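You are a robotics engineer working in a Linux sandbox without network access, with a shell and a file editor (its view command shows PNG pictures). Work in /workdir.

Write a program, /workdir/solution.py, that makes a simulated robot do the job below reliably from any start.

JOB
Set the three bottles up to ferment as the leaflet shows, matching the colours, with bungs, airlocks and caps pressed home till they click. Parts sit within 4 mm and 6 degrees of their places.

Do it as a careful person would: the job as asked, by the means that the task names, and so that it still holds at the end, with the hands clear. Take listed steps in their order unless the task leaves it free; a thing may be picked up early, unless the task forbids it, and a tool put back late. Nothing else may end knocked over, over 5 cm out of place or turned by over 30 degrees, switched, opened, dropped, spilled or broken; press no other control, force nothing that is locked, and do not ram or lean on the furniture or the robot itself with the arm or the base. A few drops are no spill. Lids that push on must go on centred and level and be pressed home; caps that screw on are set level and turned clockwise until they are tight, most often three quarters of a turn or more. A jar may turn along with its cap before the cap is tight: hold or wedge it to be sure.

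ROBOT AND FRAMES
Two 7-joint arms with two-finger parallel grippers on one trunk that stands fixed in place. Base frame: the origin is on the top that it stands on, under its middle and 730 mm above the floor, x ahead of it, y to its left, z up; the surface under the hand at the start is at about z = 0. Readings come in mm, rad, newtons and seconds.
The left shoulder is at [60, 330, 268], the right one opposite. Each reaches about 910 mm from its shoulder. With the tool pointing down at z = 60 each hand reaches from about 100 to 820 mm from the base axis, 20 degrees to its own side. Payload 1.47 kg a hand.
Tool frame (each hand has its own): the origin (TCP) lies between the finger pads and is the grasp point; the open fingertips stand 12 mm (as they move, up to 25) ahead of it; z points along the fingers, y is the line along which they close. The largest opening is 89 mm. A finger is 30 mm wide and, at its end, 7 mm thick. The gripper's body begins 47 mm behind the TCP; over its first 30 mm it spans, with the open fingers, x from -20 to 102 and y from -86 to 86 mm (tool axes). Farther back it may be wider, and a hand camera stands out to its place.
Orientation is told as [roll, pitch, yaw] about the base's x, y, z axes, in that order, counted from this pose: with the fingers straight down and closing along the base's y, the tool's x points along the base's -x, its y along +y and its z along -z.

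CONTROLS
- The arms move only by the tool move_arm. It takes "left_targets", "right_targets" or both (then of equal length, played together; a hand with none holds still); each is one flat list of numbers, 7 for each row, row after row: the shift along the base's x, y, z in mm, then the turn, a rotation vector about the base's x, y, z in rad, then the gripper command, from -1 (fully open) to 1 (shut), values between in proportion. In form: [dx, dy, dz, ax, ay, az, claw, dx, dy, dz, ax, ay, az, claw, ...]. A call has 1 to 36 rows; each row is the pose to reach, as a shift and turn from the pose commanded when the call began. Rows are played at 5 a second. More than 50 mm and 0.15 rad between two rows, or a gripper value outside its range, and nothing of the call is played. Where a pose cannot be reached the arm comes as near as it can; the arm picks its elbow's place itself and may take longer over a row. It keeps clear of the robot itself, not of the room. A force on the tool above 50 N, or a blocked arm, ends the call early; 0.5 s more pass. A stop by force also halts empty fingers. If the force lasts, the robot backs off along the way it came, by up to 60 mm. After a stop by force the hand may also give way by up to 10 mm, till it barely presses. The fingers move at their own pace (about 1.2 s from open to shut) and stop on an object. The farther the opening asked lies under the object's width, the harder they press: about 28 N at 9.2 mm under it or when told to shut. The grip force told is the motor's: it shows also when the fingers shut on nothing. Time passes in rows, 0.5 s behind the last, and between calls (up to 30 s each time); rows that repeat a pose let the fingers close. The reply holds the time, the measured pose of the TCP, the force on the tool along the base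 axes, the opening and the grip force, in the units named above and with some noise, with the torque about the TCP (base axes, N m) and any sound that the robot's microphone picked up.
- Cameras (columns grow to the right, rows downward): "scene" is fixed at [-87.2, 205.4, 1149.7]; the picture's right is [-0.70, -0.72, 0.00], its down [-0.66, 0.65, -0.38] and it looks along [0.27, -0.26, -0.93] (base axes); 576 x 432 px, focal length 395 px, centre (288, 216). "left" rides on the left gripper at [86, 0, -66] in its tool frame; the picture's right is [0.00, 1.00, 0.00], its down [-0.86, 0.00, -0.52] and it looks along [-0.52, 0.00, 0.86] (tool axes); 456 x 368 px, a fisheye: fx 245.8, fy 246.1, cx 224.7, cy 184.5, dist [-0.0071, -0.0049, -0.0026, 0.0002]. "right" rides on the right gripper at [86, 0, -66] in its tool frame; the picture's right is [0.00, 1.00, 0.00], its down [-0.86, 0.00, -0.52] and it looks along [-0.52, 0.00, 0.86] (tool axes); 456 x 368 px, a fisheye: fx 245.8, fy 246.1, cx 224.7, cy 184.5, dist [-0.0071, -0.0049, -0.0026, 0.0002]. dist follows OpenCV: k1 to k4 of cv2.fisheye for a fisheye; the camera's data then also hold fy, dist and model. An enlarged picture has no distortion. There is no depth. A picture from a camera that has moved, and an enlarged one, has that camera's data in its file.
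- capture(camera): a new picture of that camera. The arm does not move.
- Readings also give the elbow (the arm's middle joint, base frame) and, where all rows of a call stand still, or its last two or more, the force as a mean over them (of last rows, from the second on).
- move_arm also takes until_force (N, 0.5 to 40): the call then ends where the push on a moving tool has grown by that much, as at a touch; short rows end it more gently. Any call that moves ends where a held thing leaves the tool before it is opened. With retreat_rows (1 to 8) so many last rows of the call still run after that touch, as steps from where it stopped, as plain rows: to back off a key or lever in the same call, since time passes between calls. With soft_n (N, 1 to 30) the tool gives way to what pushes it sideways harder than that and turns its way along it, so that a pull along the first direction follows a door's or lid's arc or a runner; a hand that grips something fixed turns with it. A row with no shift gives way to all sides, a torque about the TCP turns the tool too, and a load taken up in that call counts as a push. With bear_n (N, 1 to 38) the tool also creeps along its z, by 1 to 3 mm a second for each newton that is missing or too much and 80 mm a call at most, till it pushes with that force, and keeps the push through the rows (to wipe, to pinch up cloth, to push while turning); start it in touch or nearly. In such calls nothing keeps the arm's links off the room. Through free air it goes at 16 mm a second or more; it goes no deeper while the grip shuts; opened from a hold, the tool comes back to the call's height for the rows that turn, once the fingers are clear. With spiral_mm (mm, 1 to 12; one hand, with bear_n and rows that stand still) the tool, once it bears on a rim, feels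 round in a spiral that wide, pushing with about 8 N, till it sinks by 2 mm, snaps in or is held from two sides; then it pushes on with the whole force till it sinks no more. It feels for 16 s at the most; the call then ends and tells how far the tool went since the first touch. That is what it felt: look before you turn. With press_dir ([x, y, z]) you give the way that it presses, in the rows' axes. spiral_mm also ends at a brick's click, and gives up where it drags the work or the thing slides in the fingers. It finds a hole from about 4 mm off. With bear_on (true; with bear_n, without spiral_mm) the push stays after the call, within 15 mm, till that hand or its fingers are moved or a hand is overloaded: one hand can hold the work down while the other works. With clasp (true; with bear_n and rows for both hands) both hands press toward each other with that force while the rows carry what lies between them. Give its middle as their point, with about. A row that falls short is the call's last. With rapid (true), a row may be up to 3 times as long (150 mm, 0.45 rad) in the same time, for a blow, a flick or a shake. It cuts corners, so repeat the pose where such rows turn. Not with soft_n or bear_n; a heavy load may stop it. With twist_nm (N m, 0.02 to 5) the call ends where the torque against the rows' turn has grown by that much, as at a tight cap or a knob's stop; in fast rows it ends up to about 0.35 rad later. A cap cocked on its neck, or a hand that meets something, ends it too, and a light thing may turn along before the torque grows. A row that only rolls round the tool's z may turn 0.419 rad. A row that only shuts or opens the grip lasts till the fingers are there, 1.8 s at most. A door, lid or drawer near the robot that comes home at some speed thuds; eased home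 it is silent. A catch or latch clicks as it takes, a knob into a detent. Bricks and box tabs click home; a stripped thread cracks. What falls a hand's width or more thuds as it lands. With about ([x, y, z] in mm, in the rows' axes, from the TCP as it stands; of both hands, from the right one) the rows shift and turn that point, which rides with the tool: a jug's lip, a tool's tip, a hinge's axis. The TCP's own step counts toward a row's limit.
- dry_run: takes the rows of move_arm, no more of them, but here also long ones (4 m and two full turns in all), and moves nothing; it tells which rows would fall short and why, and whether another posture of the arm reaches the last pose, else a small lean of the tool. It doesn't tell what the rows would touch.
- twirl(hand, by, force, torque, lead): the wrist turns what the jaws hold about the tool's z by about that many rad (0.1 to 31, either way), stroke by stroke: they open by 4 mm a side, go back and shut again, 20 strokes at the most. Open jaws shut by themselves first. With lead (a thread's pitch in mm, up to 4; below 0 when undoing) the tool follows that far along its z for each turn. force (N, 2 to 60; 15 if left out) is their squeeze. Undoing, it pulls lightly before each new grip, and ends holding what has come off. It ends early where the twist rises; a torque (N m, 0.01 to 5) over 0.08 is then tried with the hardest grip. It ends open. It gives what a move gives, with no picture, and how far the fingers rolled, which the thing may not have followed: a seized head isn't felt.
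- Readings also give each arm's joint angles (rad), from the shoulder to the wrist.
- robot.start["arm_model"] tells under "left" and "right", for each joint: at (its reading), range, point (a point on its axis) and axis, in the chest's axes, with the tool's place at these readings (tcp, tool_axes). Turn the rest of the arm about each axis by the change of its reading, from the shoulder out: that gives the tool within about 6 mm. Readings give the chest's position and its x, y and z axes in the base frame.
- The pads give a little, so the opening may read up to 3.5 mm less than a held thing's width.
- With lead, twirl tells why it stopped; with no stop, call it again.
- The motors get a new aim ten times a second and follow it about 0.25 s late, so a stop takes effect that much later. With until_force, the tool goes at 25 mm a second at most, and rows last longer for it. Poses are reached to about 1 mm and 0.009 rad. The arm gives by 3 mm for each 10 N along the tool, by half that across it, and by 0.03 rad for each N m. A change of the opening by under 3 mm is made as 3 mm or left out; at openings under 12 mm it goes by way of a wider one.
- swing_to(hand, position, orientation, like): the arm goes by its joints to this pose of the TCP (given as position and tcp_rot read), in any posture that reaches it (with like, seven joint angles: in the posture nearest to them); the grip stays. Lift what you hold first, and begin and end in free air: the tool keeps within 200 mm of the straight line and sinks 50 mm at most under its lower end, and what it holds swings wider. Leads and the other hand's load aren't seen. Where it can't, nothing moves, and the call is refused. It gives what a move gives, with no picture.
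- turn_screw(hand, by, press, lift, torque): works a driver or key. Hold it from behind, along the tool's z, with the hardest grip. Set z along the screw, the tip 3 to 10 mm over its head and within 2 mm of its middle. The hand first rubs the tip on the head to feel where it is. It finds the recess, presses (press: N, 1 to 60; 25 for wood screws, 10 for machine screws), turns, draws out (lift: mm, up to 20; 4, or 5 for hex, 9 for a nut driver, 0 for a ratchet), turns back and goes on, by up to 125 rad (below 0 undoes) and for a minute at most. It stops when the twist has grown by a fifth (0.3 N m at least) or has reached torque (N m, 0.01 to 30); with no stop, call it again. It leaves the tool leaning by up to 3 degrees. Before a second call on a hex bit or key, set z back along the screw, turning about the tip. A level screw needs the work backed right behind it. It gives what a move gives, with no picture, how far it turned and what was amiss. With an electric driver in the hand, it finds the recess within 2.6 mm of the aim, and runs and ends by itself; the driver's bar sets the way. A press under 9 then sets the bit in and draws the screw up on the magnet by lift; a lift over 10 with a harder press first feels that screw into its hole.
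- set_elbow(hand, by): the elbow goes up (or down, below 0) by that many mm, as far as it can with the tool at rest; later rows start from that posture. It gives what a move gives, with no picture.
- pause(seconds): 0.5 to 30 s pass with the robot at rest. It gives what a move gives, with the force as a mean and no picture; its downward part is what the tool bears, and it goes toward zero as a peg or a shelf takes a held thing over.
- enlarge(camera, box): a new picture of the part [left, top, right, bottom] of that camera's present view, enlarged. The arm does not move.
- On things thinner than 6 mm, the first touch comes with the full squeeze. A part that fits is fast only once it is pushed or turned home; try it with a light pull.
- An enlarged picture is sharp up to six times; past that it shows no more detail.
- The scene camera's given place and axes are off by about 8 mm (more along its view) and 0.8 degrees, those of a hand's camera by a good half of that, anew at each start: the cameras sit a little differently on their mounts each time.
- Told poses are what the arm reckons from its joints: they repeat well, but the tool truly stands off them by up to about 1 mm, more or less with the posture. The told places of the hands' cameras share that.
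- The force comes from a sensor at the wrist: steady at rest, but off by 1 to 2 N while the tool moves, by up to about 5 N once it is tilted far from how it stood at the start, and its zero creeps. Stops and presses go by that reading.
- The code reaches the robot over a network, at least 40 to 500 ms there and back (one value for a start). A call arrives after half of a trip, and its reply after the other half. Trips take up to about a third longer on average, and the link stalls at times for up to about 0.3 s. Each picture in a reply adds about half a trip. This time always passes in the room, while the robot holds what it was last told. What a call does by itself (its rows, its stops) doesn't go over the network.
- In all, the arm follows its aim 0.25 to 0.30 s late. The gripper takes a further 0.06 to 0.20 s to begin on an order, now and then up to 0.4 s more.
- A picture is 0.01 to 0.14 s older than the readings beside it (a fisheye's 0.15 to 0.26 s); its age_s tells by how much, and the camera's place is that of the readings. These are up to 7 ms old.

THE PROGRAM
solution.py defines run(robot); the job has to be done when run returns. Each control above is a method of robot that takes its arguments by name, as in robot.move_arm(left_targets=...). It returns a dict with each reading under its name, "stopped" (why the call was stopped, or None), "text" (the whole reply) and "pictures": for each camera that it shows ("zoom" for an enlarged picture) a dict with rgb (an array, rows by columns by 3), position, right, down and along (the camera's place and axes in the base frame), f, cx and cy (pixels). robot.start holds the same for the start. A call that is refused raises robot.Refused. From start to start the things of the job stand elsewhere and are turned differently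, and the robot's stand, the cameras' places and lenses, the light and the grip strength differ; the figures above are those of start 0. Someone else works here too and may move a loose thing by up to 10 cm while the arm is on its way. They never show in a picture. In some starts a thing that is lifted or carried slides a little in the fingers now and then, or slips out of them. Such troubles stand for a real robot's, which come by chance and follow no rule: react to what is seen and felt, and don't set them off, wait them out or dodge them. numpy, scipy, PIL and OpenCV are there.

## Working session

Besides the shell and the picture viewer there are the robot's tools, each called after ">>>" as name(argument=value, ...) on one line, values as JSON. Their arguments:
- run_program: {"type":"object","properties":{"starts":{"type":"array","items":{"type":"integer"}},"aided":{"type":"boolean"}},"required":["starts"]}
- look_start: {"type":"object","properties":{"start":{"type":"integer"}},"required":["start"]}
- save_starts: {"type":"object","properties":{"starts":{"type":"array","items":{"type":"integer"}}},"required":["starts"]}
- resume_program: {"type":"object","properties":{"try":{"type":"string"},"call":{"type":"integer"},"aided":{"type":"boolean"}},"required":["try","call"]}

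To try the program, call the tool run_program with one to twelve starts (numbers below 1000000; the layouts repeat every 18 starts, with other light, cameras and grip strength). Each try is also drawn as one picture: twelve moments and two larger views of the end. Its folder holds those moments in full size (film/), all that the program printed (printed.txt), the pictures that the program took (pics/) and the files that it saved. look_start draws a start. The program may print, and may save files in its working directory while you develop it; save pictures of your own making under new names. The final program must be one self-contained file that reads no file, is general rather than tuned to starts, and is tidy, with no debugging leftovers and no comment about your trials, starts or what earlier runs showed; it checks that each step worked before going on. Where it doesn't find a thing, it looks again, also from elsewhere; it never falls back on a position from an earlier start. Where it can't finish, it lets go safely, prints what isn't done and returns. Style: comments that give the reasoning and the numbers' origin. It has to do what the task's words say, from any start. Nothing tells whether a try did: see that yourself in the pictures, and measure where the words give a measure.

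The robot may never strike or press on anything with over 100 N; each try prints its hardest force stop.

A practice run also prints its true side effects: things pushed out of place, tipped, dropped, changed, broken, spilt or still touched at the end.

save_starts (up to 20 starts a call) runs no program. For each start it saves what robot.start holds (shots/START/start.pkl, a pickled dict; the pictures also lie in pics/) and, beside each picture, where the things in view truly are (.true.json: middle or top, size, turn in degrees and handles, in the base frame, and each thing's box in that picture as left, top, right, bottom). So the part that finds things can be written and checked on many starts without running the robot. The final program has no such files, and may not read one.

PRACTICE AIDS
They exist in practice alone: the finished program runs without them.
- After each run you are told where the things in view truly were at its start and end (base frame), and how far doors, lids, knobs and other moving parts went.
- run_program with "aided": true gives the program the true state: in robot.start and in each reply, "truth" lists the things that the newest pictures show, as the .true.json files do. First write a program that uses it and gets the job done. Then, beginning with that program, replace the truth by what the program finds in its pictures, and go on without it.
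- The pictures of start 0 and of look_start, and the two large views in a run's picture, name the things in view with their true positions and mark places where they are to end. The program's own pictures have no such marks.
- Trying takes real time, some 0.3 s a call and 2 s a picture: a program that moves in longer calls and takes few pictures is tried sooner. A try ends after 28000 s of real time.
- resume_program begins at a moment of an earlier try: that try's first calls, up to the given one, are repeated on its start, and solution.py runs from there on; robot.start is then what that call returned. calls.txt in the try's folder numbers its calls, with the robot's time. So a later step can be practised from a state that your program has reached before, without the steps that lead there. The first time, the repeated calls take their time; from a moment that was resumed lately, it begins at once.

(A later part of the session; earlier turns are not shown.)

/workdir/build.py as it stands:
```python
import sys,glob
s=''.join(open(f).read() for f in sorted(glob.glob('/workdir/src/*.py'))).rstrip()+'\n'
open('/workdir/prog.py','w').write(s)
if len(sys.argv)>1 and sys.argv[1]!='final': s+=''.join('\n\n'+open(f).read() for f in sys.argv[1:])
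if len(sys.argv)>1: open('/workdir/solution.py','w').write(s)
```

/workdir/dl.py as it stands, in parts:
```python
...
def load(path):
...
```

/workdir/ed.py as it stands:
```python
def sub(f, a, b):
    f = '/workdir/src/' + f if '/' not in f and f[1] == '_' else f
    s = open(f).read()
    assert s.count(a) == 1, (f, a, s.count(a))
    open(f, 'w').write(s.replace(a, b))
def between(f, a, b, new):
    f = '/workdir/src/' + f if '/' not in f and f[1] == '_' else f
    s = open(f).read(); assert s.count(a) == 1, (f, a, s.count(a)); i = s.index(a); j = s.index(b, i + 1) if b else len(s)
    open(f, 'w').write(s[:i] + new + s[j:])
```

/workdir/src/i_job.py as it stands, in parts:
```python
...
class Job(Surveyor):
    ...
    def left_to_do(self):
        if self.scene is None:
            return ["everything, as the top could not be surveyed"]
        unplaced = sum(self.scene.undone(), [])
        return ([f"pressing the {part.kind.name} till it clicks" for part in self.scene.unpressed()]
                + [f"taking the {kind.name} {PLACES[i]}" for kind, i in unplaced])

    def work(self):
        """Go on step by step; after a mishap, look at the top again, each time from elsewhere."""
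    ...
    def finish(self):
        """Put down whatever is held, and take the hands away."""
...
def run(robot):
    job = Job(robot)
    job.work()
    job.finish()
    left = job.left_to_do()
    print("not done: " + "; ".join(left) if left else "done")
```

>>> run_program(starts=[340,300], aided=true)

```text
start 340: the program ran to its end; ended at 17 s after 7 calls; force stops 0; side effects: none; picture: runs/032_start340/film.png
truly, at the start (base frame, mm): plum wine bottle middle [412.0, 351.0, 75.0], turned 128.0 degrees; airlock float middle [269.0, -171.0, 24.0], turned -70.0 degrees; cider bottle middle [156.0, 213.0, 75.0], turned 153.0 degrees; airlock float middle [478.0, 61.0, 24.0], turned -133.0 degrees; gooseberry wine bottle middle [226.0, 325.0, 75.0], turned -83.0 degrees; airlock float middle [252.0, -27.0, 24.0], turned 115.0 degrees; thermometer middle [398.0, -467.0, 84.0], turned -62.0 degrees; purple bung middle [234.0, 160.0, 15.0], turned -179.0 degrees; airlock middle [172.0, 4.0, 16.0], turned -159.0 degrees; dust cap middle [191.0, -202.0, 8.0], turned 94.0 degrees; yellow bung middle [470.0, 256.0, 15.0], turned -153.0 degrees; airlock middle [134.0, -140.0, 16.0], turned -67.0 degrees; dust cap middle [479.0, -390.0, 8.0], turned 47.0 degrees; green bung middle [478.0, 182.0, 15.0], turned 71.0 degrees; airlock middle [401.0, -336.0, 19.0], turned 58.0 degrees; dust cap middle [205.0, -95.0, 8.0], turned 86.0 degrees
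truly, at the end (base frame, mm): plum wine bottle middle [412.0, 351.0, 75.0], turned 128.0 degrees; airlock float middle [269.0, -171.0, 24.0], turned -70.0 degrees; cider bottle middle [156.0, 213.0, 75.0], turned 153.0 degrees; airlock float middle [478.0, 61.0, 24.0], turned -133.0 degrees; gooseberry wine bottle middle [226.0, 325.0, 75.0], turned -83.0 degrees; airlock float middle [252.0, -27.0, 24.0], turned 115.0 degrees; thermometer middle [398.0, -467.0, 84.0], turned -62.0 degrees; purple bung middle [234.0, 160.0, 15.0], turned -179.0 degrees; airlock middle [172.0, 4.0, 16.0], turned -159.0 degrees; dust cap middle [191.0, -202.0, 8.0], turned 94.0 degrees; yellow bung middle [470.0, 256.0, 15.0], turned -153.0 degrees; airlock middle [134.0, -140.0, 16.0], turned -67.0 degrees; dust cap middle [479.0, -390.0, 8.0], turned 47.0 degrees; green bung middle [478.0, 182.0, 15.0], turned 71.0 degrees; airlock middle [401.0, -336.0, 19.0], turned 58.0 degrees; dust cap middle [205.0, -95.0, 8.0], turned 86.0 degrees
move_arm None [-0.58  0.83  2.01  1.65 -0.76  1.84 -1.78] [390.3  29.4 380.3] [-1.43 -0.45  1.13  2.07  0.42  1.29  2.69] None
set_elbow left [-1.07  0.27  2.    1.7  -0.25  1.56 -2.2 ] [391.5  29.3 379.7] [-1.43 -0.45  1.14  2.07  0.42  1.29  2.69] None
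move_arm None [-1.07  0.27  1.99  1.7  -0.25  1.56 -2.2 ] [391.4  29.1 380.2] [-1.43 -0.4   1.06  1.76  0.34  1.58  2.74] None
set_elbow right [-1.07  0.27  1.99  1.7  -0.25  1.56 -2.2 ] [391.4  29.1 380.2] [-0.95 -0.21  0.73  1.77  0.14  1.53  2.92] None
swing_to right [-1.07  0.27  1.99  1.7  -0.25  1.56 -2.19] [391.4  29.1 380.2] [-0.08 -0.6  -0.    1.83 -0.01  1.91  0.  ] None
swing_to left [ 0.62 -0.08  0.11  1.63  0.01  1.59 -2.4 ] [391.1  30.  400.2] [-0.08 -0.6  -0.    1.83 -0.01  1.91  0.01] None
swing_to left [ 1.02 -0.61  0.02  2.36  0.02  0.95 -0.02] [260.2 -16.5 359.8] [-0.08 -0.6  -0.    1.83 -0.01  1.91  0.01] None
opening moves ok

start 300: the program ran to its end; ended at 18 s after 6 calls; force stops 0; side effects: none; picture: runs/032_start300/film.png
truly, at the start (base frame, mm): plum wine bottle middle [543.0, 202.0, 75.0], turned -22.0 degrees; airlock float middle [465.0, 119.0, 24.0], turned -124.0 degrees; cider bottle middle [502.0, 488.0, 75.0], turned -92.0 degrees; airlock float middle [108.0, -60.0, 24.0], turned -124.0 degrees; gooseberry wine bottle middle [241.0, 385.0, 75.0], turned -43.0 degrees; airlock float middle [212.0, 230.0, 24.0], turned 79.0 degrees; thermometer middle [335.0, -216.0, 84.0], turned -86.0 degrees; purple bung middle [352.0, 504.0, 15.0], turned 158.0 degrees; airlock middle [487.0, 55.0, 16.0], turned 41.0 degrees; dust cap middle [149.0, -173.0, 8.0], turned -15.0 degrees; yellow bung middle [307.0, 183.0, 15.0], turned -65.0 degrees; airlock middle [471.0, -89.0, 16.0], turned 120.0 degrees; dust cap middle [165.0, 84.0, 8.0], turned -141.0 degrees; green bung middle [288.0, 116.0, 15.0], turned 58.0 degrees; airlock middle [500.0, -33.0, 16.0], turned 174.0 degrees; dust cap middle [478.0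, -284.0, 8.0], turned 129.0 degrees
truly, at the end (base frame, mm): plum wine bottle middle [543.0, 202.0, 75.0], turned -22.0 degrees; airlock float middle [465.0, 119.0, 24.0], turned -124.0 degrees; cider bottle middle [502.0, 488.0, 75.0], turned -92.0 degrees; airlock float middle [108.0, -60.0, 24.0], turned -124.0 degrees; gooseberry wine bottle middle [241.0, 385.0, 75.0], turned -43.0 degrees; airlock float middle [212.0, 230.0, 24.0], turned 79.0 degrees; thermometer middle [335.0, -216.0, 84.0], turned -86.0 degrees; purple bung middle [352.0, 504.0, 15.0], turned 158.0 degrees; airlock middle [487.0, 55.0, 16.0], turned 41.0 degrees; dust cap middle [149.0, -173.0, 8.0], turned -15.0 degrees; yellow bung middle [307.0, 183.0, 15.0], turned -65.0 degrees; airlock middle [471.0, -89.0, 16.0], turned 120.0 degrees; dust cap middle [165.0, 84.0, 8.0], turned -141.0 degrees; green bung middle [288.0, 116.0, 15.0], turned 58.0 degrees; airlock middle [500.0, -33.0, 16.0], turned 174.0 degrees; dust cap middle [478.0, -284.0, 8.0], turned 129.0 degrees
move_arm None [ 0.69 -0.18 -0.21  1.79 -0.04  1.52 -2.65] [439.5 143.9 379.7] [ 1.82 -0.68 -1.51  1.81 -0.69  1.42 -2.69] None
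move_arm None [ 0.69 -0.18 -0.21  1.79 -0.04  1.52 -2.65] [439.6 143.8 380. ] [ 1.93 -0.59 -1.48  1.46 -0.59  1.71 -2.77] None
set_elbow right [ 0.69 -0.18 -0.21  1.79 -0.04  1.52 -2.65] [439.6 143.8 380. ] [ 2.04 -0.22 -1.93  1.49 -0.21  1.57 -3.04] None
swing_to right [ 0.69 -0.18 -0.21  1.79 -0.04  1.52 -2.65] [439.6 143.8 380. ] [ 0.09  0.09 -0.14  1.5   0.01  1.55  2.59] None
swing_to right [ 0.69 -0.18 -0.21  1.79 -0.04  1.52 -2.65] [439.6 143.8 380. ] [-0.08 -0.6  -0.    1.83 -0.    1.91  0.01] None
swing_to left [ 1.02 -0.61  0.02  2.36  0.02  0.95 -0.01] [259.8 -16.5 359.9] [-0.08 -0.6  -0.    1.83 -0.    1.91  0.01] None
opening moves ok
```

```bash
cd /workdir; export OMP_NUM_THREADS=1; grep -B1 "fell short" runs/02[3-9]_*/log.txt runs/030*/log.txt | grep -v "^--" | cut -c1-170; grep -E "^\[(54[5-9]|5[5-7][0-9])\] == next" runs/030_start341/log.txt | cut -c1-200; ls runs/030_start341/st runs/028_start331/st | tr '\n' ' '; grep -l "short" runs/030_start341/calls.txt; sed -n '558p' runs/030_start341/calls.txt | cut -c1-400
```

```text
runs/024_start309/log.txt-[619] L move [ 23.5 -23.3 -22. ] rot 9.5 uf=None t=874.6 at [-33.7 351.9 160.8] w=40.4 g=0.0 F=[1.2, 0.3, 0.4]  
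runs/024_start309/log.txt:[619] MISHAP in fetch the left arm fell short of a pose
runs/024_start309/log.txt-[625] L move [ 5.  -4.4 -5.4] rot 5.1 uf=None t=898.1 at [-33.7 351.9 160.6] w=41.2 g=0.1 F=[1.4, 0.2, 0.4]  
runs/024_start309/log.txt:[625] MISHAP in fetch the left arm fell short of a pose
runs/024_start309/log.txt-[631] L move [ 4.8 -4.3 -5.3] rot 5.0 uf=None t=921.0 at [-33.6 351.9 160.5] w=41.2 g=0.1 F=[1.2, 0.3, 0.3]  
runs/024_start309/log.txt:[631] MISHAP in fetch the left arm fell short of a pose
runs/024_start309/log.txt-[637] L move [ 4.8 -4.4 -5.7] rot 5.0 uf=None t=945.6 at [-33.6 351.9 161.1] w=41.2 g=0.0 F=[1.4, 0.2, 0.1]  
runs/024_start309/log.txt:[637] MISHAP in fetch the left arm fell short of a pose
runs/024_start309/log.txt-[643] L move [ 4.7 -4.4 -5.6] rot 5.0 uf=None t=969.2 at [-33.6 351.9 161. ] w=40.8 g=0.0 F=[1.2, 0.3, 0.0]  
runs/024_start309/log.txt:[643] MISHAP in fetch the left arm fell short of a pose
runs/024_start309/log.txt-[649] L move [ 4.8 -4.4 -5.5] rot 5.0 uf=None t=994.0 at [-33.6 351.9 160.9] w=40.4 g=0.1 F=[1.4, 0.3, 0.0]  
runs/024_start309/log.txt:[649] MISHAP in fetch the left arm fell short of a pose
runs/024_start309/log.txt-[655] L move [ 4.8 -4.4 -5.5] rot 5.0 uf=None t=1018.9 at [-33.6 351.9 160.7] w=41.2 g=0.0 F=[1.4, 0.3, 0.3]  
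runs/024_start309/log.txt:[655] MISHAP in fetch the left arm fell short of a pose
runs/025_start313/log.txt-[326] R move [ -1.   -0.4 -42.1] rot 1.6 uf=None t=495.1 at [ 200.8 -318.3  129.6] w=40.8 g=0.1 F=[0.2, 0.7, 0.7]  
runs/025_start313/log.txt:[326] MISHAP in fetch the right arm fell short of a pose
runs/028_start331/log.txt-[405] R move [ -1.9  -0.1 -41.9] rot 4.6 uf=None t=648.2 at [ 200.4 -319.5  129.3] w=40.7 g=0.1 F=[0.2, -0.1, 0.2]  
runs/028_start331/log.txt:[405] MISHAP in fetch the right arm fell short of a pose
runs/030_start341/log.txt-[558] L move [ -0.2  -0.9 -72.9] rot 0.0 uf=None t=1090.3 at [ 183.  -335.5  102.4] w=47.3 g=0.1 F=[1.6, 0.7, -1.2]  
runs/030_start341/log.txt:[558] MISHAP in fetch the left arm fell short of a pose
runs/030_start341/log.txt-[567] L move [ -0.2  -0.6 -72.8] rot 0.0 uf=None t=1109.1 at [ 182.9 -336.7  101.3] w=47.9 g=0.1 F=[1.8, 0.6, -1.2]  
runs/030_start341/log.txt:[567] MISHAP in fetch the left arm fell short of a pose
runs/030_start348/log.txt-[194] L move [-1.2 -0.1 -2.5] rot 0.0 uf=None t=254.4 at [391.9  98.5 203.8] w=32.8 g=24.7 F=[2.5, 3.4, 11.4]  
runs/030_start348/log.txt:[194] MISHAP in insert the left arm fell short of a pose
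[548] == next_move 1s left cap [ 180.7 -337.7    8.3] -> 1 [389.8  99.8 239.5] cost 11.5 head/tilt [array([ 45., -30.]), array([ 45., -30.])] contact 7.5 hc 1.0
[561] == next_move 1s left cap [ 180.6 -338.7    8.2] -> 1 [389.8  99.8 239.5] cost 11.6 head/tilt [array([-135.,   30.]), array([90., 30.])] contact 7.5 hc 1.0
[569] == next_move 1s right cap [ 180.5 -339.3    8.2] -> 1 [389.8  99.8 239.5] cost 11.9 head/tilt [array([-15., -30.]), array([-30., -30.])] contact 7.5 hc 1.0
runs/028_start331/st: 108.pkl 130.pkl 150.pkl 171.pkl 198.pkl 223.pkl 228.pkl 293.pkl 314.pkl 321.pkl 342.pkl 361.pkl 368.pkl 388.pkl 395.pkl 408.pkl 430.pkl 435.pkl 457.pkl 484.pkl 489.pkl 515.pkl 536.pkl 561.pkl 588.pkl 592.pkl 626.pkl 631.pkl 679.pkl 708.pkl 713.pkl 736.pkl start.pkl sweep272.pkl sweep293.pkl sweep658.pkl sweep679.pkl  runs/030_start341/st: 108.pkl 130.pkl 154.pkl 175.pkl 198.pkl 202.pkl 222.pkl 226.pkl 251.pkl 256.pkl 277.pkl 297.pkl 304.pkl 326.pkl 349.pkl 356.pkl 376.pkl 396.pkl 405.pkl 432.pkl 452.pkl 476.pkl 498.pkl 502.pkl 543.pkl 548.pkl 561.pkl 569.pkl 597.pkl 602.pkl 623.pkl start.pkl 558 1090.3 s move_arm
```

```bash
cd /workdir; python3 build.py tail_dev.py
```

```text
(no output)
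```

>>> run_program(starts=[358,361,362,363,364], aided=false)

```text
start 358: the program ran to its end; ended at 889 s after 583 calls; force stops 0; side effects: none; picture: runs/033_start358/film.png
truly, at the start (base frame, mm): plum wine bottle middle [412.0, 351.0, 75.0], turned 128.0 degrees; airlock float middle [269.0, -171.0, 24.0], turned -70.0 degrees; cider bottle middle [156.0, 213.0, 75.0], turned 153.0 degrees; airlock float middle [478.0, 61.0, 24.0], turned -133.0 degrees; gooseberry wine bottle middle [226.0, 325.0, 75.0], turned -83.0 degrees; airlock float middle [252.0, -27.0, 24.0], turned 115.0 degrees; thermometer middle [398.0, -467.0, 84.0], turned -62.0 degrees; purple bung middle [234.0, 160.0, 15.0], turned -179.0 degrees; airlock middle [172.0, 4.0, 16.0], turned -159.0 degrees; dust cap middle [191.0, -202.0, 8.0], turned 94.0 degrees; yellow bung middle [470.0, 256.0, 15.0], turned -153.0 degrees; airlock middle [134.0, -140.0, 16.0], turned -67.0 degrees; dust cap middle [479.0, -390.0, 8.0], turned 47.0 degrees; green bung middle [478.0, 182.0, 15.0], turned 71.0 degrees; airlock middle [401.0, -336.0, 19.0], turned 58.0 degrees; dust cap middle [205.0, -95.0, 8.0], turned 86.0 degrees
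truly, at the end (base frame, mm): plum wine bottle middle [390.0, 105.0, 93.0], turned 128.0 degrees; airlock float middle [391.0, -106.0, 213.0], turned 111.0 degrees; cider bottle middle [390.0, 0.0, 93.0], turned -133.0 degrees; airlock float middle [389.0, -2.0, 213.0], turned -178.0 degrees; gooseberry wine bottle middle [391.0, -104.0, 93.0], turned -52.0 degrees; airlock float middle [391.0, 105.0, 213.0], turned 58.0 degrees; thermometer middle [390.0, -170.0, 90.0], turned -93.0 degrees; purple bung middle [390.0, 105.0, 169.0], turned -179.0 degrees; airlock middle [390.0, 0.0, 201.0], turned 168.0 degrees; dust cap middle [390.0, 105.0, 238.0], turned 64.0 degrees; yellow bung middle [390.0, 0.0, 169.0], turned 162.0 degrees; airlock middle [390.0, 105.0, 201.0], turned 71.0 degrees; dust cap middle [390.0, 0.0, 238.0], turned 92.0 degrees; green bung middle [391.0, -104.0, 169.0], turned 57.0 degrees; airlock middle [391.0, -104.0, 201.0], turned -8.0 degrees; dust cap middle [391.0, -104.0, 238.0], turned -34.0 degrees
taking the plum bottle to the purple ring
taking the gooseberry bottle to the green ring
taking the cider bottle to the yellow ring
taking the yellow bung to the yellow ring
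taking the green bung to the green ring
taking the purple bung to the purple ring
taking the airlock to the yellow ring
taking the airlock to the green ring
taking the airlock aside
taking the airlock to the purple ring
taking the float to the purple ring
taking the float to the green ring
taking the float to the yellow ring
taking the cap to the yellow ring
taking the cap to the green ring
taking the cap to the purple ring
taking the thermometer to the socket
done

start 361: the program ran to its end; ended at 921 s after 545 calls; force stops 1, the hardest at 50 N; side effects: none; picture: runs/033_start361/film.png
truly, at the start (base frame, mm): plum wine bottle middle [359.0, 355.0, 75.0], turned 2.0 degrees; airlock float middle [142.0, 115.0, 24.0], turned -32.0 degrees; cider bottle middle [582.0, 205.0, 75.0], turned 68.0 degrees; airlock float middle [321.0, 97.0, 24.0], turned 76.0 degrees; gooseberry wine bottle middle [341.0, 526.0, 75.0], turned 56.0 degrees; airlock float middle [501.0, 160.0, 24.0], turned 153.0 degrees; thermometer middle [381.0, -341.0, 84.0], turned -94.0 degrees; purple bung middle [239.0, 404.0, 15.0], turned 14.0 degrees; airlock middle [436.0, -378.0, 16.0], turned -30.0 degrees; dust cap middle [482.0, -135.0, 8.0], turned -4.0 degrees; yellow bung middle [279.0, -86.0, 15.0], turned -29.0 degrees; airlock middle [453.0, -113.0, 16.0], turned 139.0 degrees; dust cap middle [224.0, -228.0, 8.0], turned -120.0 degrees; green bung middle [588.0, 396.0, 15.0], turned 164.0 degrees; airlock middle [187.0, -5.0, 16.0], turned -34.0 degrees; dust cap middle [208.0, -331.0, 8.0], turned -79.0 degrees
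truly, at the end (base frame, mm): plum wine bottle middle [390.0, 206.0, 93.0], turned 2.0 degrees; airlock float middle [391.0, -5.0, 213.0], turned -33.0 degrees; cider bottle middle [391.0, 99.0, 93.0], turned 53.0 degrees; airlock float middle [391.0, 101.0, 213.0], turned -133.0 degrees; gooseberry wine bottle middle [391.0, -5.0, 93.0], turned 56.0 degrees; airlock float middle [391.0, 207.0, 213.0], turned 150.0 degrees; thermometer middle [390.0, -70.0, 90.0], turned -169.0 degrees; purple bung middle [390.0, 206.0, 169.0], turned 14.0 degrees; airlock middle [391.0, 99.0, 201.0], turned 27.0 degrees; dust cap middle [391.0, 99.0, 238.0], turned 41.0 degrees; yellow bung middle [391.0, 99.0, 169.0], turned -29.0 degrees; airlock middle [391.0, -5.0, 201.0], turned 27.0 degrees; dust cap middle [391.0, -5.0, 238.0], turned 91.0 degrees; green bung middle [391.0, -5.0, 169.0], turned 149.0 degrees; airlock middle [390.0, 206.0, 201.0], turned 82.0 degrees; dust cap middle [390.0, 206.0, 238.0], turned -16.0 degrees
taking the gooseberry bottle to the green ring
taking the cider bottle to the yellow ring
taking the plum bottle to the purple ring
taking the yellow bung to the yellow ring
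taking the green bung to the green ring
taking the purple bung to the purple ring
taking the airlock to the yellow ring
taking the airlock to the purple ring
taking the airlock to the green ring
taking the float to the green ring
taking the float to the purple ring
taking the float to the yellow ring
taking the cap to the yellow ring
taking the cap to the green ring
taking the cap to the purple ring
taking the thermometer to the socket
done

start 362: the program ran to its end; ended at 848 s after 586 calls; force stops 0; side effects: none; picture: runs/033_start362/film.png
truly, at the start (base frame, mm): plum wine bottle middle [431.0, 367.0, 75.0], turned -141.0 degrees; airlock float middle [486.0, -19.0, 24.0], turned -95.0 degrees; cider bottle middle [188.0, 364.0, 75.0], turned 104.0 degrees; airlock float middle [583.0, -36.0, 24.0], turned -97.0 degrees; gooseberry wine bottle middle [343.0, 233.0, 75.0], turned -101.0 degrees; airlock float middle [282.0, -112.0, 24.0], turned -69.0 degrees; thermometer middle [457.0, -439.0, 84.0], turned -80.0 degrees; purple bung middle [280.0, 92.0, 15.0], turned -180.0 degrees; airlock middle [315.0, -301.0, 16.0], turned 2.0 degrees; dust cap middle [246.0, -175.0, 8.0], turned 35.0 degrees; yellow bung middle [478.0, 72.0, 15.0], turned 102.0 degrees; airlock middle [336.0, 9.0, 34.0], turned -24.0 degrees; dust cap middle [214.0, -417.0, 8.0], turned -80.0 degrees; green bung middle [221.0, 218.0, 15.0], turned 176.0 degrees; airlock middle [482.0, -80.0, 16.0], turned 148.0 degrees; dust cap middle [298.0, -435.0, 8.0], turned -121.0 degrees
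truly, at the end (base frame, mm): plum wine bottle middle [390.0, 105.0, 93.0], turned -141.0 degrees; airlock float middle [391.0, 105.0, 213.0], turned -123.0 degrees; cider bottle middle [390.0, 1.0, 93.0], turned 104.0 degrees; airlock float middle [390.0, -103.0, 213.0], turned -170.0 degrees; gooseberry wine bottle middle [391.0, -105.0, 93.0], turned -102.0 degrees; airlock float middle [390.0, 1.0, 213.0], turned -39.0 degrees; thermometer middle [390.0, -170.0, 90.0], turned 161.0 degrees; purple bung middle [390.0, 105.0, 169.0], turned 45.0 degrees; airlock middle [390.0, 1.0, 201.0], turned 63.0 degrees; dust cap middle [391.0, -105.0, 238.0], turned -54.0 degrees; yellow bung middle [390.0, 1.0, 169.0], turned 80.0 degrees; airlock middle [390.0, 105.0, 201.0], turned 54.0 degrees; dust cap middle [390.0, 1.0, 238.0], turned 40.0 degrees; green bung middle [391.0, -105.0, 169.0], turned 177.0 degrees; airlock middle [391.0, -105.0, 201.0], turned 176.0 degrees; dust cap middle [390.0, 105.0, 238.0], turned -61.0 degrees
taking the airlock aside
taking the plum bottle to the purple ring
taking the gooseberry bottle to the green ring
taking the cider bottle to the yellow ring
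taking the purple bung to the purple ring
taking the yellow bung to the yellow ring
taking the green bung to the green ring
taking the airlock to the yellow ring
taking the airlock to the purple ring
taking the airlock aside
taking the airlock to the green ring
taking the float to the yellow ring
taking the float to the green ring
taking the float to the purple ring
taking the cap to the green ring
taking the cap to the purple ring
taking the cap to the yellow ring
taking the thermometer to the socket
done

start 363: the program ran to its end; ended at 866 s after 556 calls; force stops 0; side effects: none; picture: runs/033_start363/film.png
truly, at the start (base frame, mm): plum wine bottle middle [497.0, 466.0, 75.0], turned -53.0 degrees; airlock float middle [480.0, 81.0, 24.0], turned 23.0 degrees; cider bottle middle [265.0, 339.0, 75.0], turned 0.0 degrees; airlock float middle [179.0, -29.0, 24.0], turned -4.0 degrees; gooseberry wine bottle middle [168.0, 465.0, 75.0], turned 95.0 degrees; airlock float middle [161.0, 249.0, 24.0], turned -52.0 degrees; thermometer middle [383.0, -268.0, 84.0], turned -81.0 degrees; purple bung middle [263.0, 249.0, 15.0], turned -26.0 degrees; airlock middle [185.0, 90.0, 16.0], turned -115.0 degrees; dust cap middle [475.0, -82.0, 8.0], turned 151.0 degrees; yellow bung middle [150.0, 150.0, 15.0], turned 95.0 degrees; airlock middle [440.0, -255.0, 16.0], turned -136.0 degrees; dust cap middle [235.0, -59.0, 8.0], turned 40.0 degrees; green bung middle [268.0, 577.0, 15.0], turned -57.0 degrees; airlock middle [477.0, -141.0, 16.0], turned -37.0 degrees; dust cap middle [117.0, -201.0, 8.0], turned 2.0 degrees
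truly, at the end (base frame, mm): plum wine bottle middle [391.0, 305.0, 93.0], turned -53.0 degrees; airlock float middle [391.0, 96.0, 213.0], turned -8.0 degrees; cider bottle middle [390.0, 199.0, 93.0], turned -45.0 degrees; airlock float middle [391.0, 305.0, 213.0], turned -5.0 degrees; gooseberry wine bottle middle [390.0, 95.0, 93.0], turned -10.0 degrees; airlock float middle [388.0, 199.0, 213.0], turned 37.0 degrees; thermometer middle [390.0, 30.0, 90.0], turned -96.0 degrees; purple bung middle [391.0, 305.0, 169.0], turned 35.0 degrees; airlock middle [390.0, 199.0, 201.0], turned -25.0 degrees; dust cap middle [391.0, 305.0, 238.0], turned 135.0 degrees; yellow bung middle [390.0, 199.0, 169.0], turned 109.0 degrees; airlock middle [390.0, 95.0, 201.0], turned -16.0 degrees; dust cap middle [390.0, 199.0, 238.0], turned 56.0 degrees; green bung middle [390.0, 95.0, 169.0], turned -162.0 degrees; airlock middle [391.0, 305.0, 201.0], turned 78.0 degrees; dust cap middle [390.0, 95.0, 238.0], turned -28.0 degrees
taking the plum bottle to the purple ring
taking the cider bottle to the yellow ring
taking the gooseberry bottle to the green ring
taking the green bung to the green ring
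taking the yellow bung to the yellow ring
taking the purple bung to the purple ring
taking the airlock to the yellow ring
taking the airlock to the green ring
taking the airlock to the purple ring
taking the float to the purple ring
taking the float to the green ring
taking the float to the yellow ring
taking the cap to the purple ring
taking the cap to the yellow ring
taking the cap to the green ring
taking the thermometer to the socket
done

start 364: the program ran to its end; ended at 828 s after 564 calls; force stops 0; side effects: none; picture: runs/033_start364/film.png
truly, at the start (base frame, mm): plum wine bottle middle [190.0, 403.0, 75.0], turned 1.0 degrees; airlock float middle [49.0, 101.0, 24.0], turned -137.0 degrees; cider bottle middle [464.0, 193.0, 75.0], turned 132.0 degrees; airlock float middle [161.0, 124.0, 24.0], turned 58.0 degrees; gooseberry wine bottle middle [406.0, 87.0, 75.0], turned 43.0 degrees; airlock float middle [177.0, -316.0, 24.0], turned 162.0 degrees; thermometer middle [320.0, -430.0, 84.0], turned -86.0 degrees; purple bung middle [114.0, 209.0, 15.0], turned -46.0 degrees; airlock middle [394.0, -27.0, 16.0], turned -12.0 degrees; dust cap middle [77.0, -216.0, 8.0], turned 125.0 degrees; yellow bung middle [107.0, 35.0, 15.0], turned 23.0 degrees; airlock middle [149.0, -236.0, 16.0], turned -38.0 degrees; dust cap middle [222.0, -456.0, 8.0], turned -68.0 degrees; green bung middle [183.0, 38.0, 15.0], turned -97.0 degrees; airlock middle [427.0, -397.0, 16.0], turned -176.0 degrees; dust cap middle [395.0, -295.0, 8.0], turned -169.0 degrees
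truly, at the end (base frame, mm): plum wine bottle middle [290.0, 105.0, 93.0], turned -14.0 degrees; airlock float middle [288.0, 0.0, 213.0], turned -170.0 degrees; cider bottle middle [290.0, 0.0, 93.0], turned 132.0 degrees; airlock float middle [291.0, 105.0, 213.0], turned 12.0 degrees; gooseberry wine bottle middle [290.0, -106.0, 93.0], turned 44.0 degrees; airlock float middle [291.0, -105.0, 213.0], turned 147.0 degrees; thermometer middle [289.0, -171.0, 90.0], turned -131.0 degrees; purple bung middle [290.0, 105.0, 169.0], turned 163.0 degrees; airlock middle [290.0, 105.0, 201.0], turned 80.0 degrees; dust cap middle [290.0, -106.0, 238.0], turned 35.0 degrees; yellow bung middle [290.0, 0.0, 169.0], turned 38.0 degrees; airlock middle [290.0, -106.0, 201.0], turned 154.0 degrees; dust cap middle [290.0, 0.0, 238.0], turned -23.0 degrees; green bung middle [290.0, -106.0, 169.0], turned -164.0 degrees; airlock middle [290.0, 0.0, 201.0], turned -114.0 degrees; dust cap middle [290.0, 105.0, 238.0], turned -34.0 degrees
taking the gooseberry bottle to the green ring
taking the cider bottle to the yellow ring
taking the plum bottle to the purple ring
taking the green bung to the green ring
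taking the yellow bung to the yellow ring
taking the purple bung to the purple ring
taking the airlock to the purple ring
taking the airlock to the green ring
taking the airlock aside
taking the airlock to the yellow ring
taking the float to the purple ring
taking the float to the yellow ring
taking the float to the green ring
taking the cap to the purple ring
taking the cap to the yellow ring
taking the cap to the green ring
taking the thermometer to the socket
done
```

```bash
cd /workdir; export OMP_NUM_THREADS=1; grep -h END runs/033_*/log.txt; grep -n -i -E "force stop|50 N|above" runs/033_start361/log.txt runs/033_start361/printed.txt | cut -c1-260 | head; grep -B4 -A3 -E "STOP" runs/033_start361/log.txt | grep -E "uf=(33|40)" | cut -c1-330; cat > t47.py <<'E'
import pickle,glob,numpy as np
for r in sorted(glob.glob('runs/02[5-9]_*')):
    f=sorted(glob.glob(r+'/ov/*.pkl'))
    seen={}
    for g in f[-40:]:
        for x in pickle.load(open(g,'rb'))['truth']:
            if x['centre'][2]>88 and abs(x['centre'][2]-{'airlock':201,'airlock float':213,'dust cap':238,'thermometer':90}.get(x['name'],169 if 'bung' in x['name'] else 93))<1.5: seen[x['name'][-6:],round(x['centre'][1]/50)]=x['tilt']
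    o={}
    for (n,_),t in seen.items(): o[n]=max(o.get(n,0),t)
    print(r[5:],o)
E
python3 t47.py | cut -c1-200
```

```text
[581] END real 1026 MB 708
[544] END real 1004 MB 683
[586] END real 1009 MB 716
[556] END real 978 MB 702
[564] END real 968 MB 700
runs/033_start361/log.txt:359:[318] L move [  0.   0. -38.] rot 0.0 uf=33 t=540.3 at [393.  203.7 264.2] w=13.9 g=0.1 F=[-0.3, 0.1, 0.4] STOP stopped in row 19 (left hand): the force on the tool passed its limit at 50 N (the readings are from after the HEARD s
[199] L move [  0.   0. -38.] rot 0.0 uf=33 t=312.6 at [392.4  98.7 209.2] w=13.9 g=0.0 F=[0.1, -0.2, 0.1] STOP stopped in row 20 (left hand): the force on the tool changed by as much as was asked; the commanded pose now l HEARD snap
[227] L move [  0.   0. -38.] rot 0.0 uf=33 t=357.6 at [392.5  -8.4 210.3] w=13.9 g=0.1 F=[0.1, -0.3, 0.3] STOP stopped in row 21 (left hand): the force on the tool changed by as much as was asked; the commanded pose now l HEARD snap
[318] L move [  0.   0. -38.] rot 0.0 uf=33 t=540.3 at [393.  203.7 264.2] w=13.9 g=0.1 F=[-0.3, 0.1, 0.4] STOP stopped in row 19 (left hand): the force on the tool passed its limit at 50 N (the readings are from after the HEARD snap
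[514] L move [  0.   0. -38.] rot 0.0 uf=33 t=873.0 at [395.5 203.5 270.5] w=13.9 g=0.6 F=[-0.8, 0.0, 1.3] STOP stopped in row 20 (left hand): the force on the tool changed by as much as was asked; the commanded pose now l HEARD snap
025_start313 {'bottle': 0, ' float': 0, 'irlock': 0, 'w bung': 0, 'n bung': 0, 'st cap': 0, 'e bung': 0, 'ometer': 0}
025_start319 {'bottle': 0, ' float': 0, 'e bung': 0, 'irlock': 0, 'w bung': 0, 'st cap': 0, 'n bung': 0, 'ometer': 0}
025_start320 {'bottle': 0, ' float': 0, 'e bung': 0, 'irlock': 0, 'w bung': 0, 'n bung': 0, 'st cap': 0, 'ometer': 0}
025_start322 {'bottle': 0, ' float': 0, 'e bung': 0, 'irlock': 0, 'st cap': 0, 'w bung': 0, 'n bung': 0, 'ometer': 0}
025_start323 {'bottle': 0, ' float': 0, 'e bung': 0, 'irlock': 0, 'w bung': 0, 'n bung': 0, 'st cap': 0}
026_start325 {'bottle': 0, ' float': 0, 'e bung': 0, 'irlock': 0, 'st cap': 0, 'w bung': 0, 'n bung': 0, 'ometer': 1}
026_start327 {'bottle': 0, ' float': 0, 'e bung': 0, 'irlock': 0, 'w bung': 0, 'n bung': 0, 'st cap': 0, 'ometer': 0}
026_start329 {'bottle': 0, ' float': 0, 'e bung': 0, 'irlock': 0, 'w bung': 0, 'st cap': 0, 'n bung': 0, 'ometer': 0}
026_start330 {'bottle': 0, ' float': 0, 'e bung': 0, 'irlock': 0, 'w bung': 0, 'n bung': 0, 'st cap': 0, 'ometer': 0}
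026_start333 {'bottle': 0, ' float': 0, 'e bung': 0, 'irlock': 0, 'st cap': 0, 'w bung': 0, 'n bung': 0, 'ometer': 0}
027_start334 {'bottle': 0, ' float': 0, 'e bung': 0, 'irlock': 0, 'w bung': 0, 'n bung': 0, 'st cap': 0, 'ometer': 0}
027_start335 {'bottle': 0, ' float': 0, 'e bung': 0, 'irlock': 0, 'w bung': 0, 'n bung': 0, 'st cap': 0, 'ometer': 0}
027_start339 {'bottle': 0, ' float': 0, 'e bung': 0, 'irlock': 0, 'w bung': 0, 'n bung': 0, 'st cap': 0, 'ometer': 0}
027_start344 {'bottle': 0, ' float': 0, 'e bung': 0, 'irlock': 0, 'st cap': 0, 'w bung': 0, 'n bung': 0, 'ometer': 0}
027_start346 {'bottle': 0, ' float': 0, 'e bung': 0, 'irlock': 0, 'w bung': 0, 'n bung': 0, 'st cap': 0, 'ometer': 0}
028_start331 {'bottle': 0, ' float': 0, 'e bung': 0, 'irlock': 0, 'n bung': 0, 'st cap': 0, 'w bung': 0, 'ometer': 0}
028_start332 {'bottle': 0}
028_start336 {'bottle': 0, ' float': 0, 'e bung': 0, 'irlock': 0, 'w bung': 0, 'n bung': 0, 'st cap': 0, 'ometer': 0}
028_start337 {'bottle': 0, ' float': 0, 'e bung': 0, 'irlock': 0, 'w bung': 0, 'n bung': 0, 'st cap': 0, 'ometer': 1}
028_start338 {'bottle': 0}
029_start338 {' float': 0, 'bottle': 0, 'e bung': 0, 'irlock': 0, 'w bung': 0, 'n bung': 0, 'st cap': 0, 'ometer': 0}
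```

View /workdir/runs/033_start361/film.png

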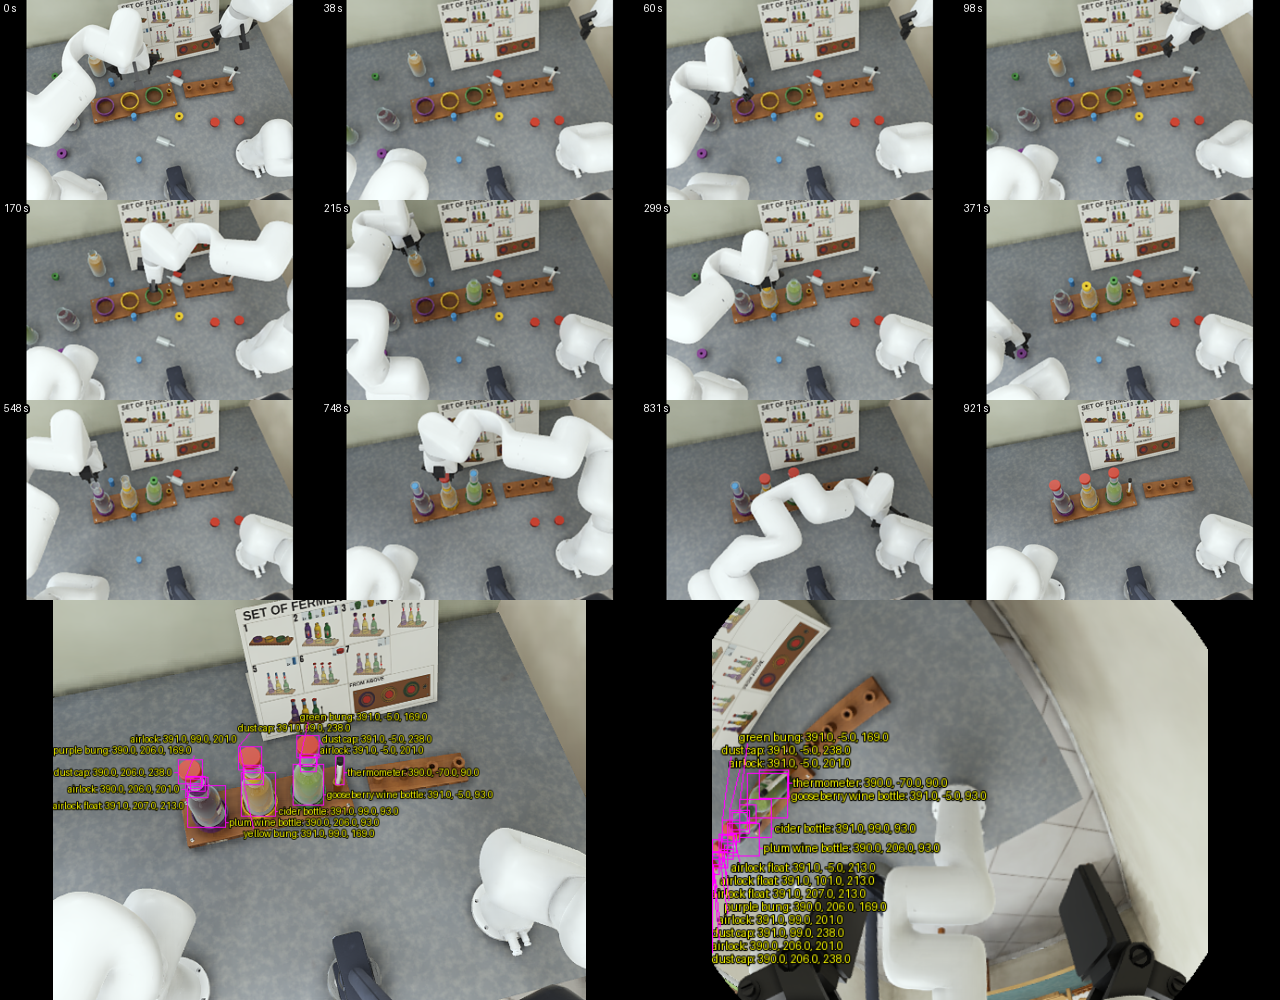

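```bash
cd /workdir; cat > p4.py <<'E'
from ed import *
between('i_job.py','def run(robot):',None,'''def run(robot):
    job = Job(robot)
    try:
        job.work()
    finally:
        job.finish()
        left = job.left_to_do()
        print("not done: " + "; ".join(left) if left else "done")
''')
E
python3 p4.py; python3 build.py tail_dev.py; df -h /workdir | tail -1
```

```text
/dev/vda        252G   12G   70G  15% /
```

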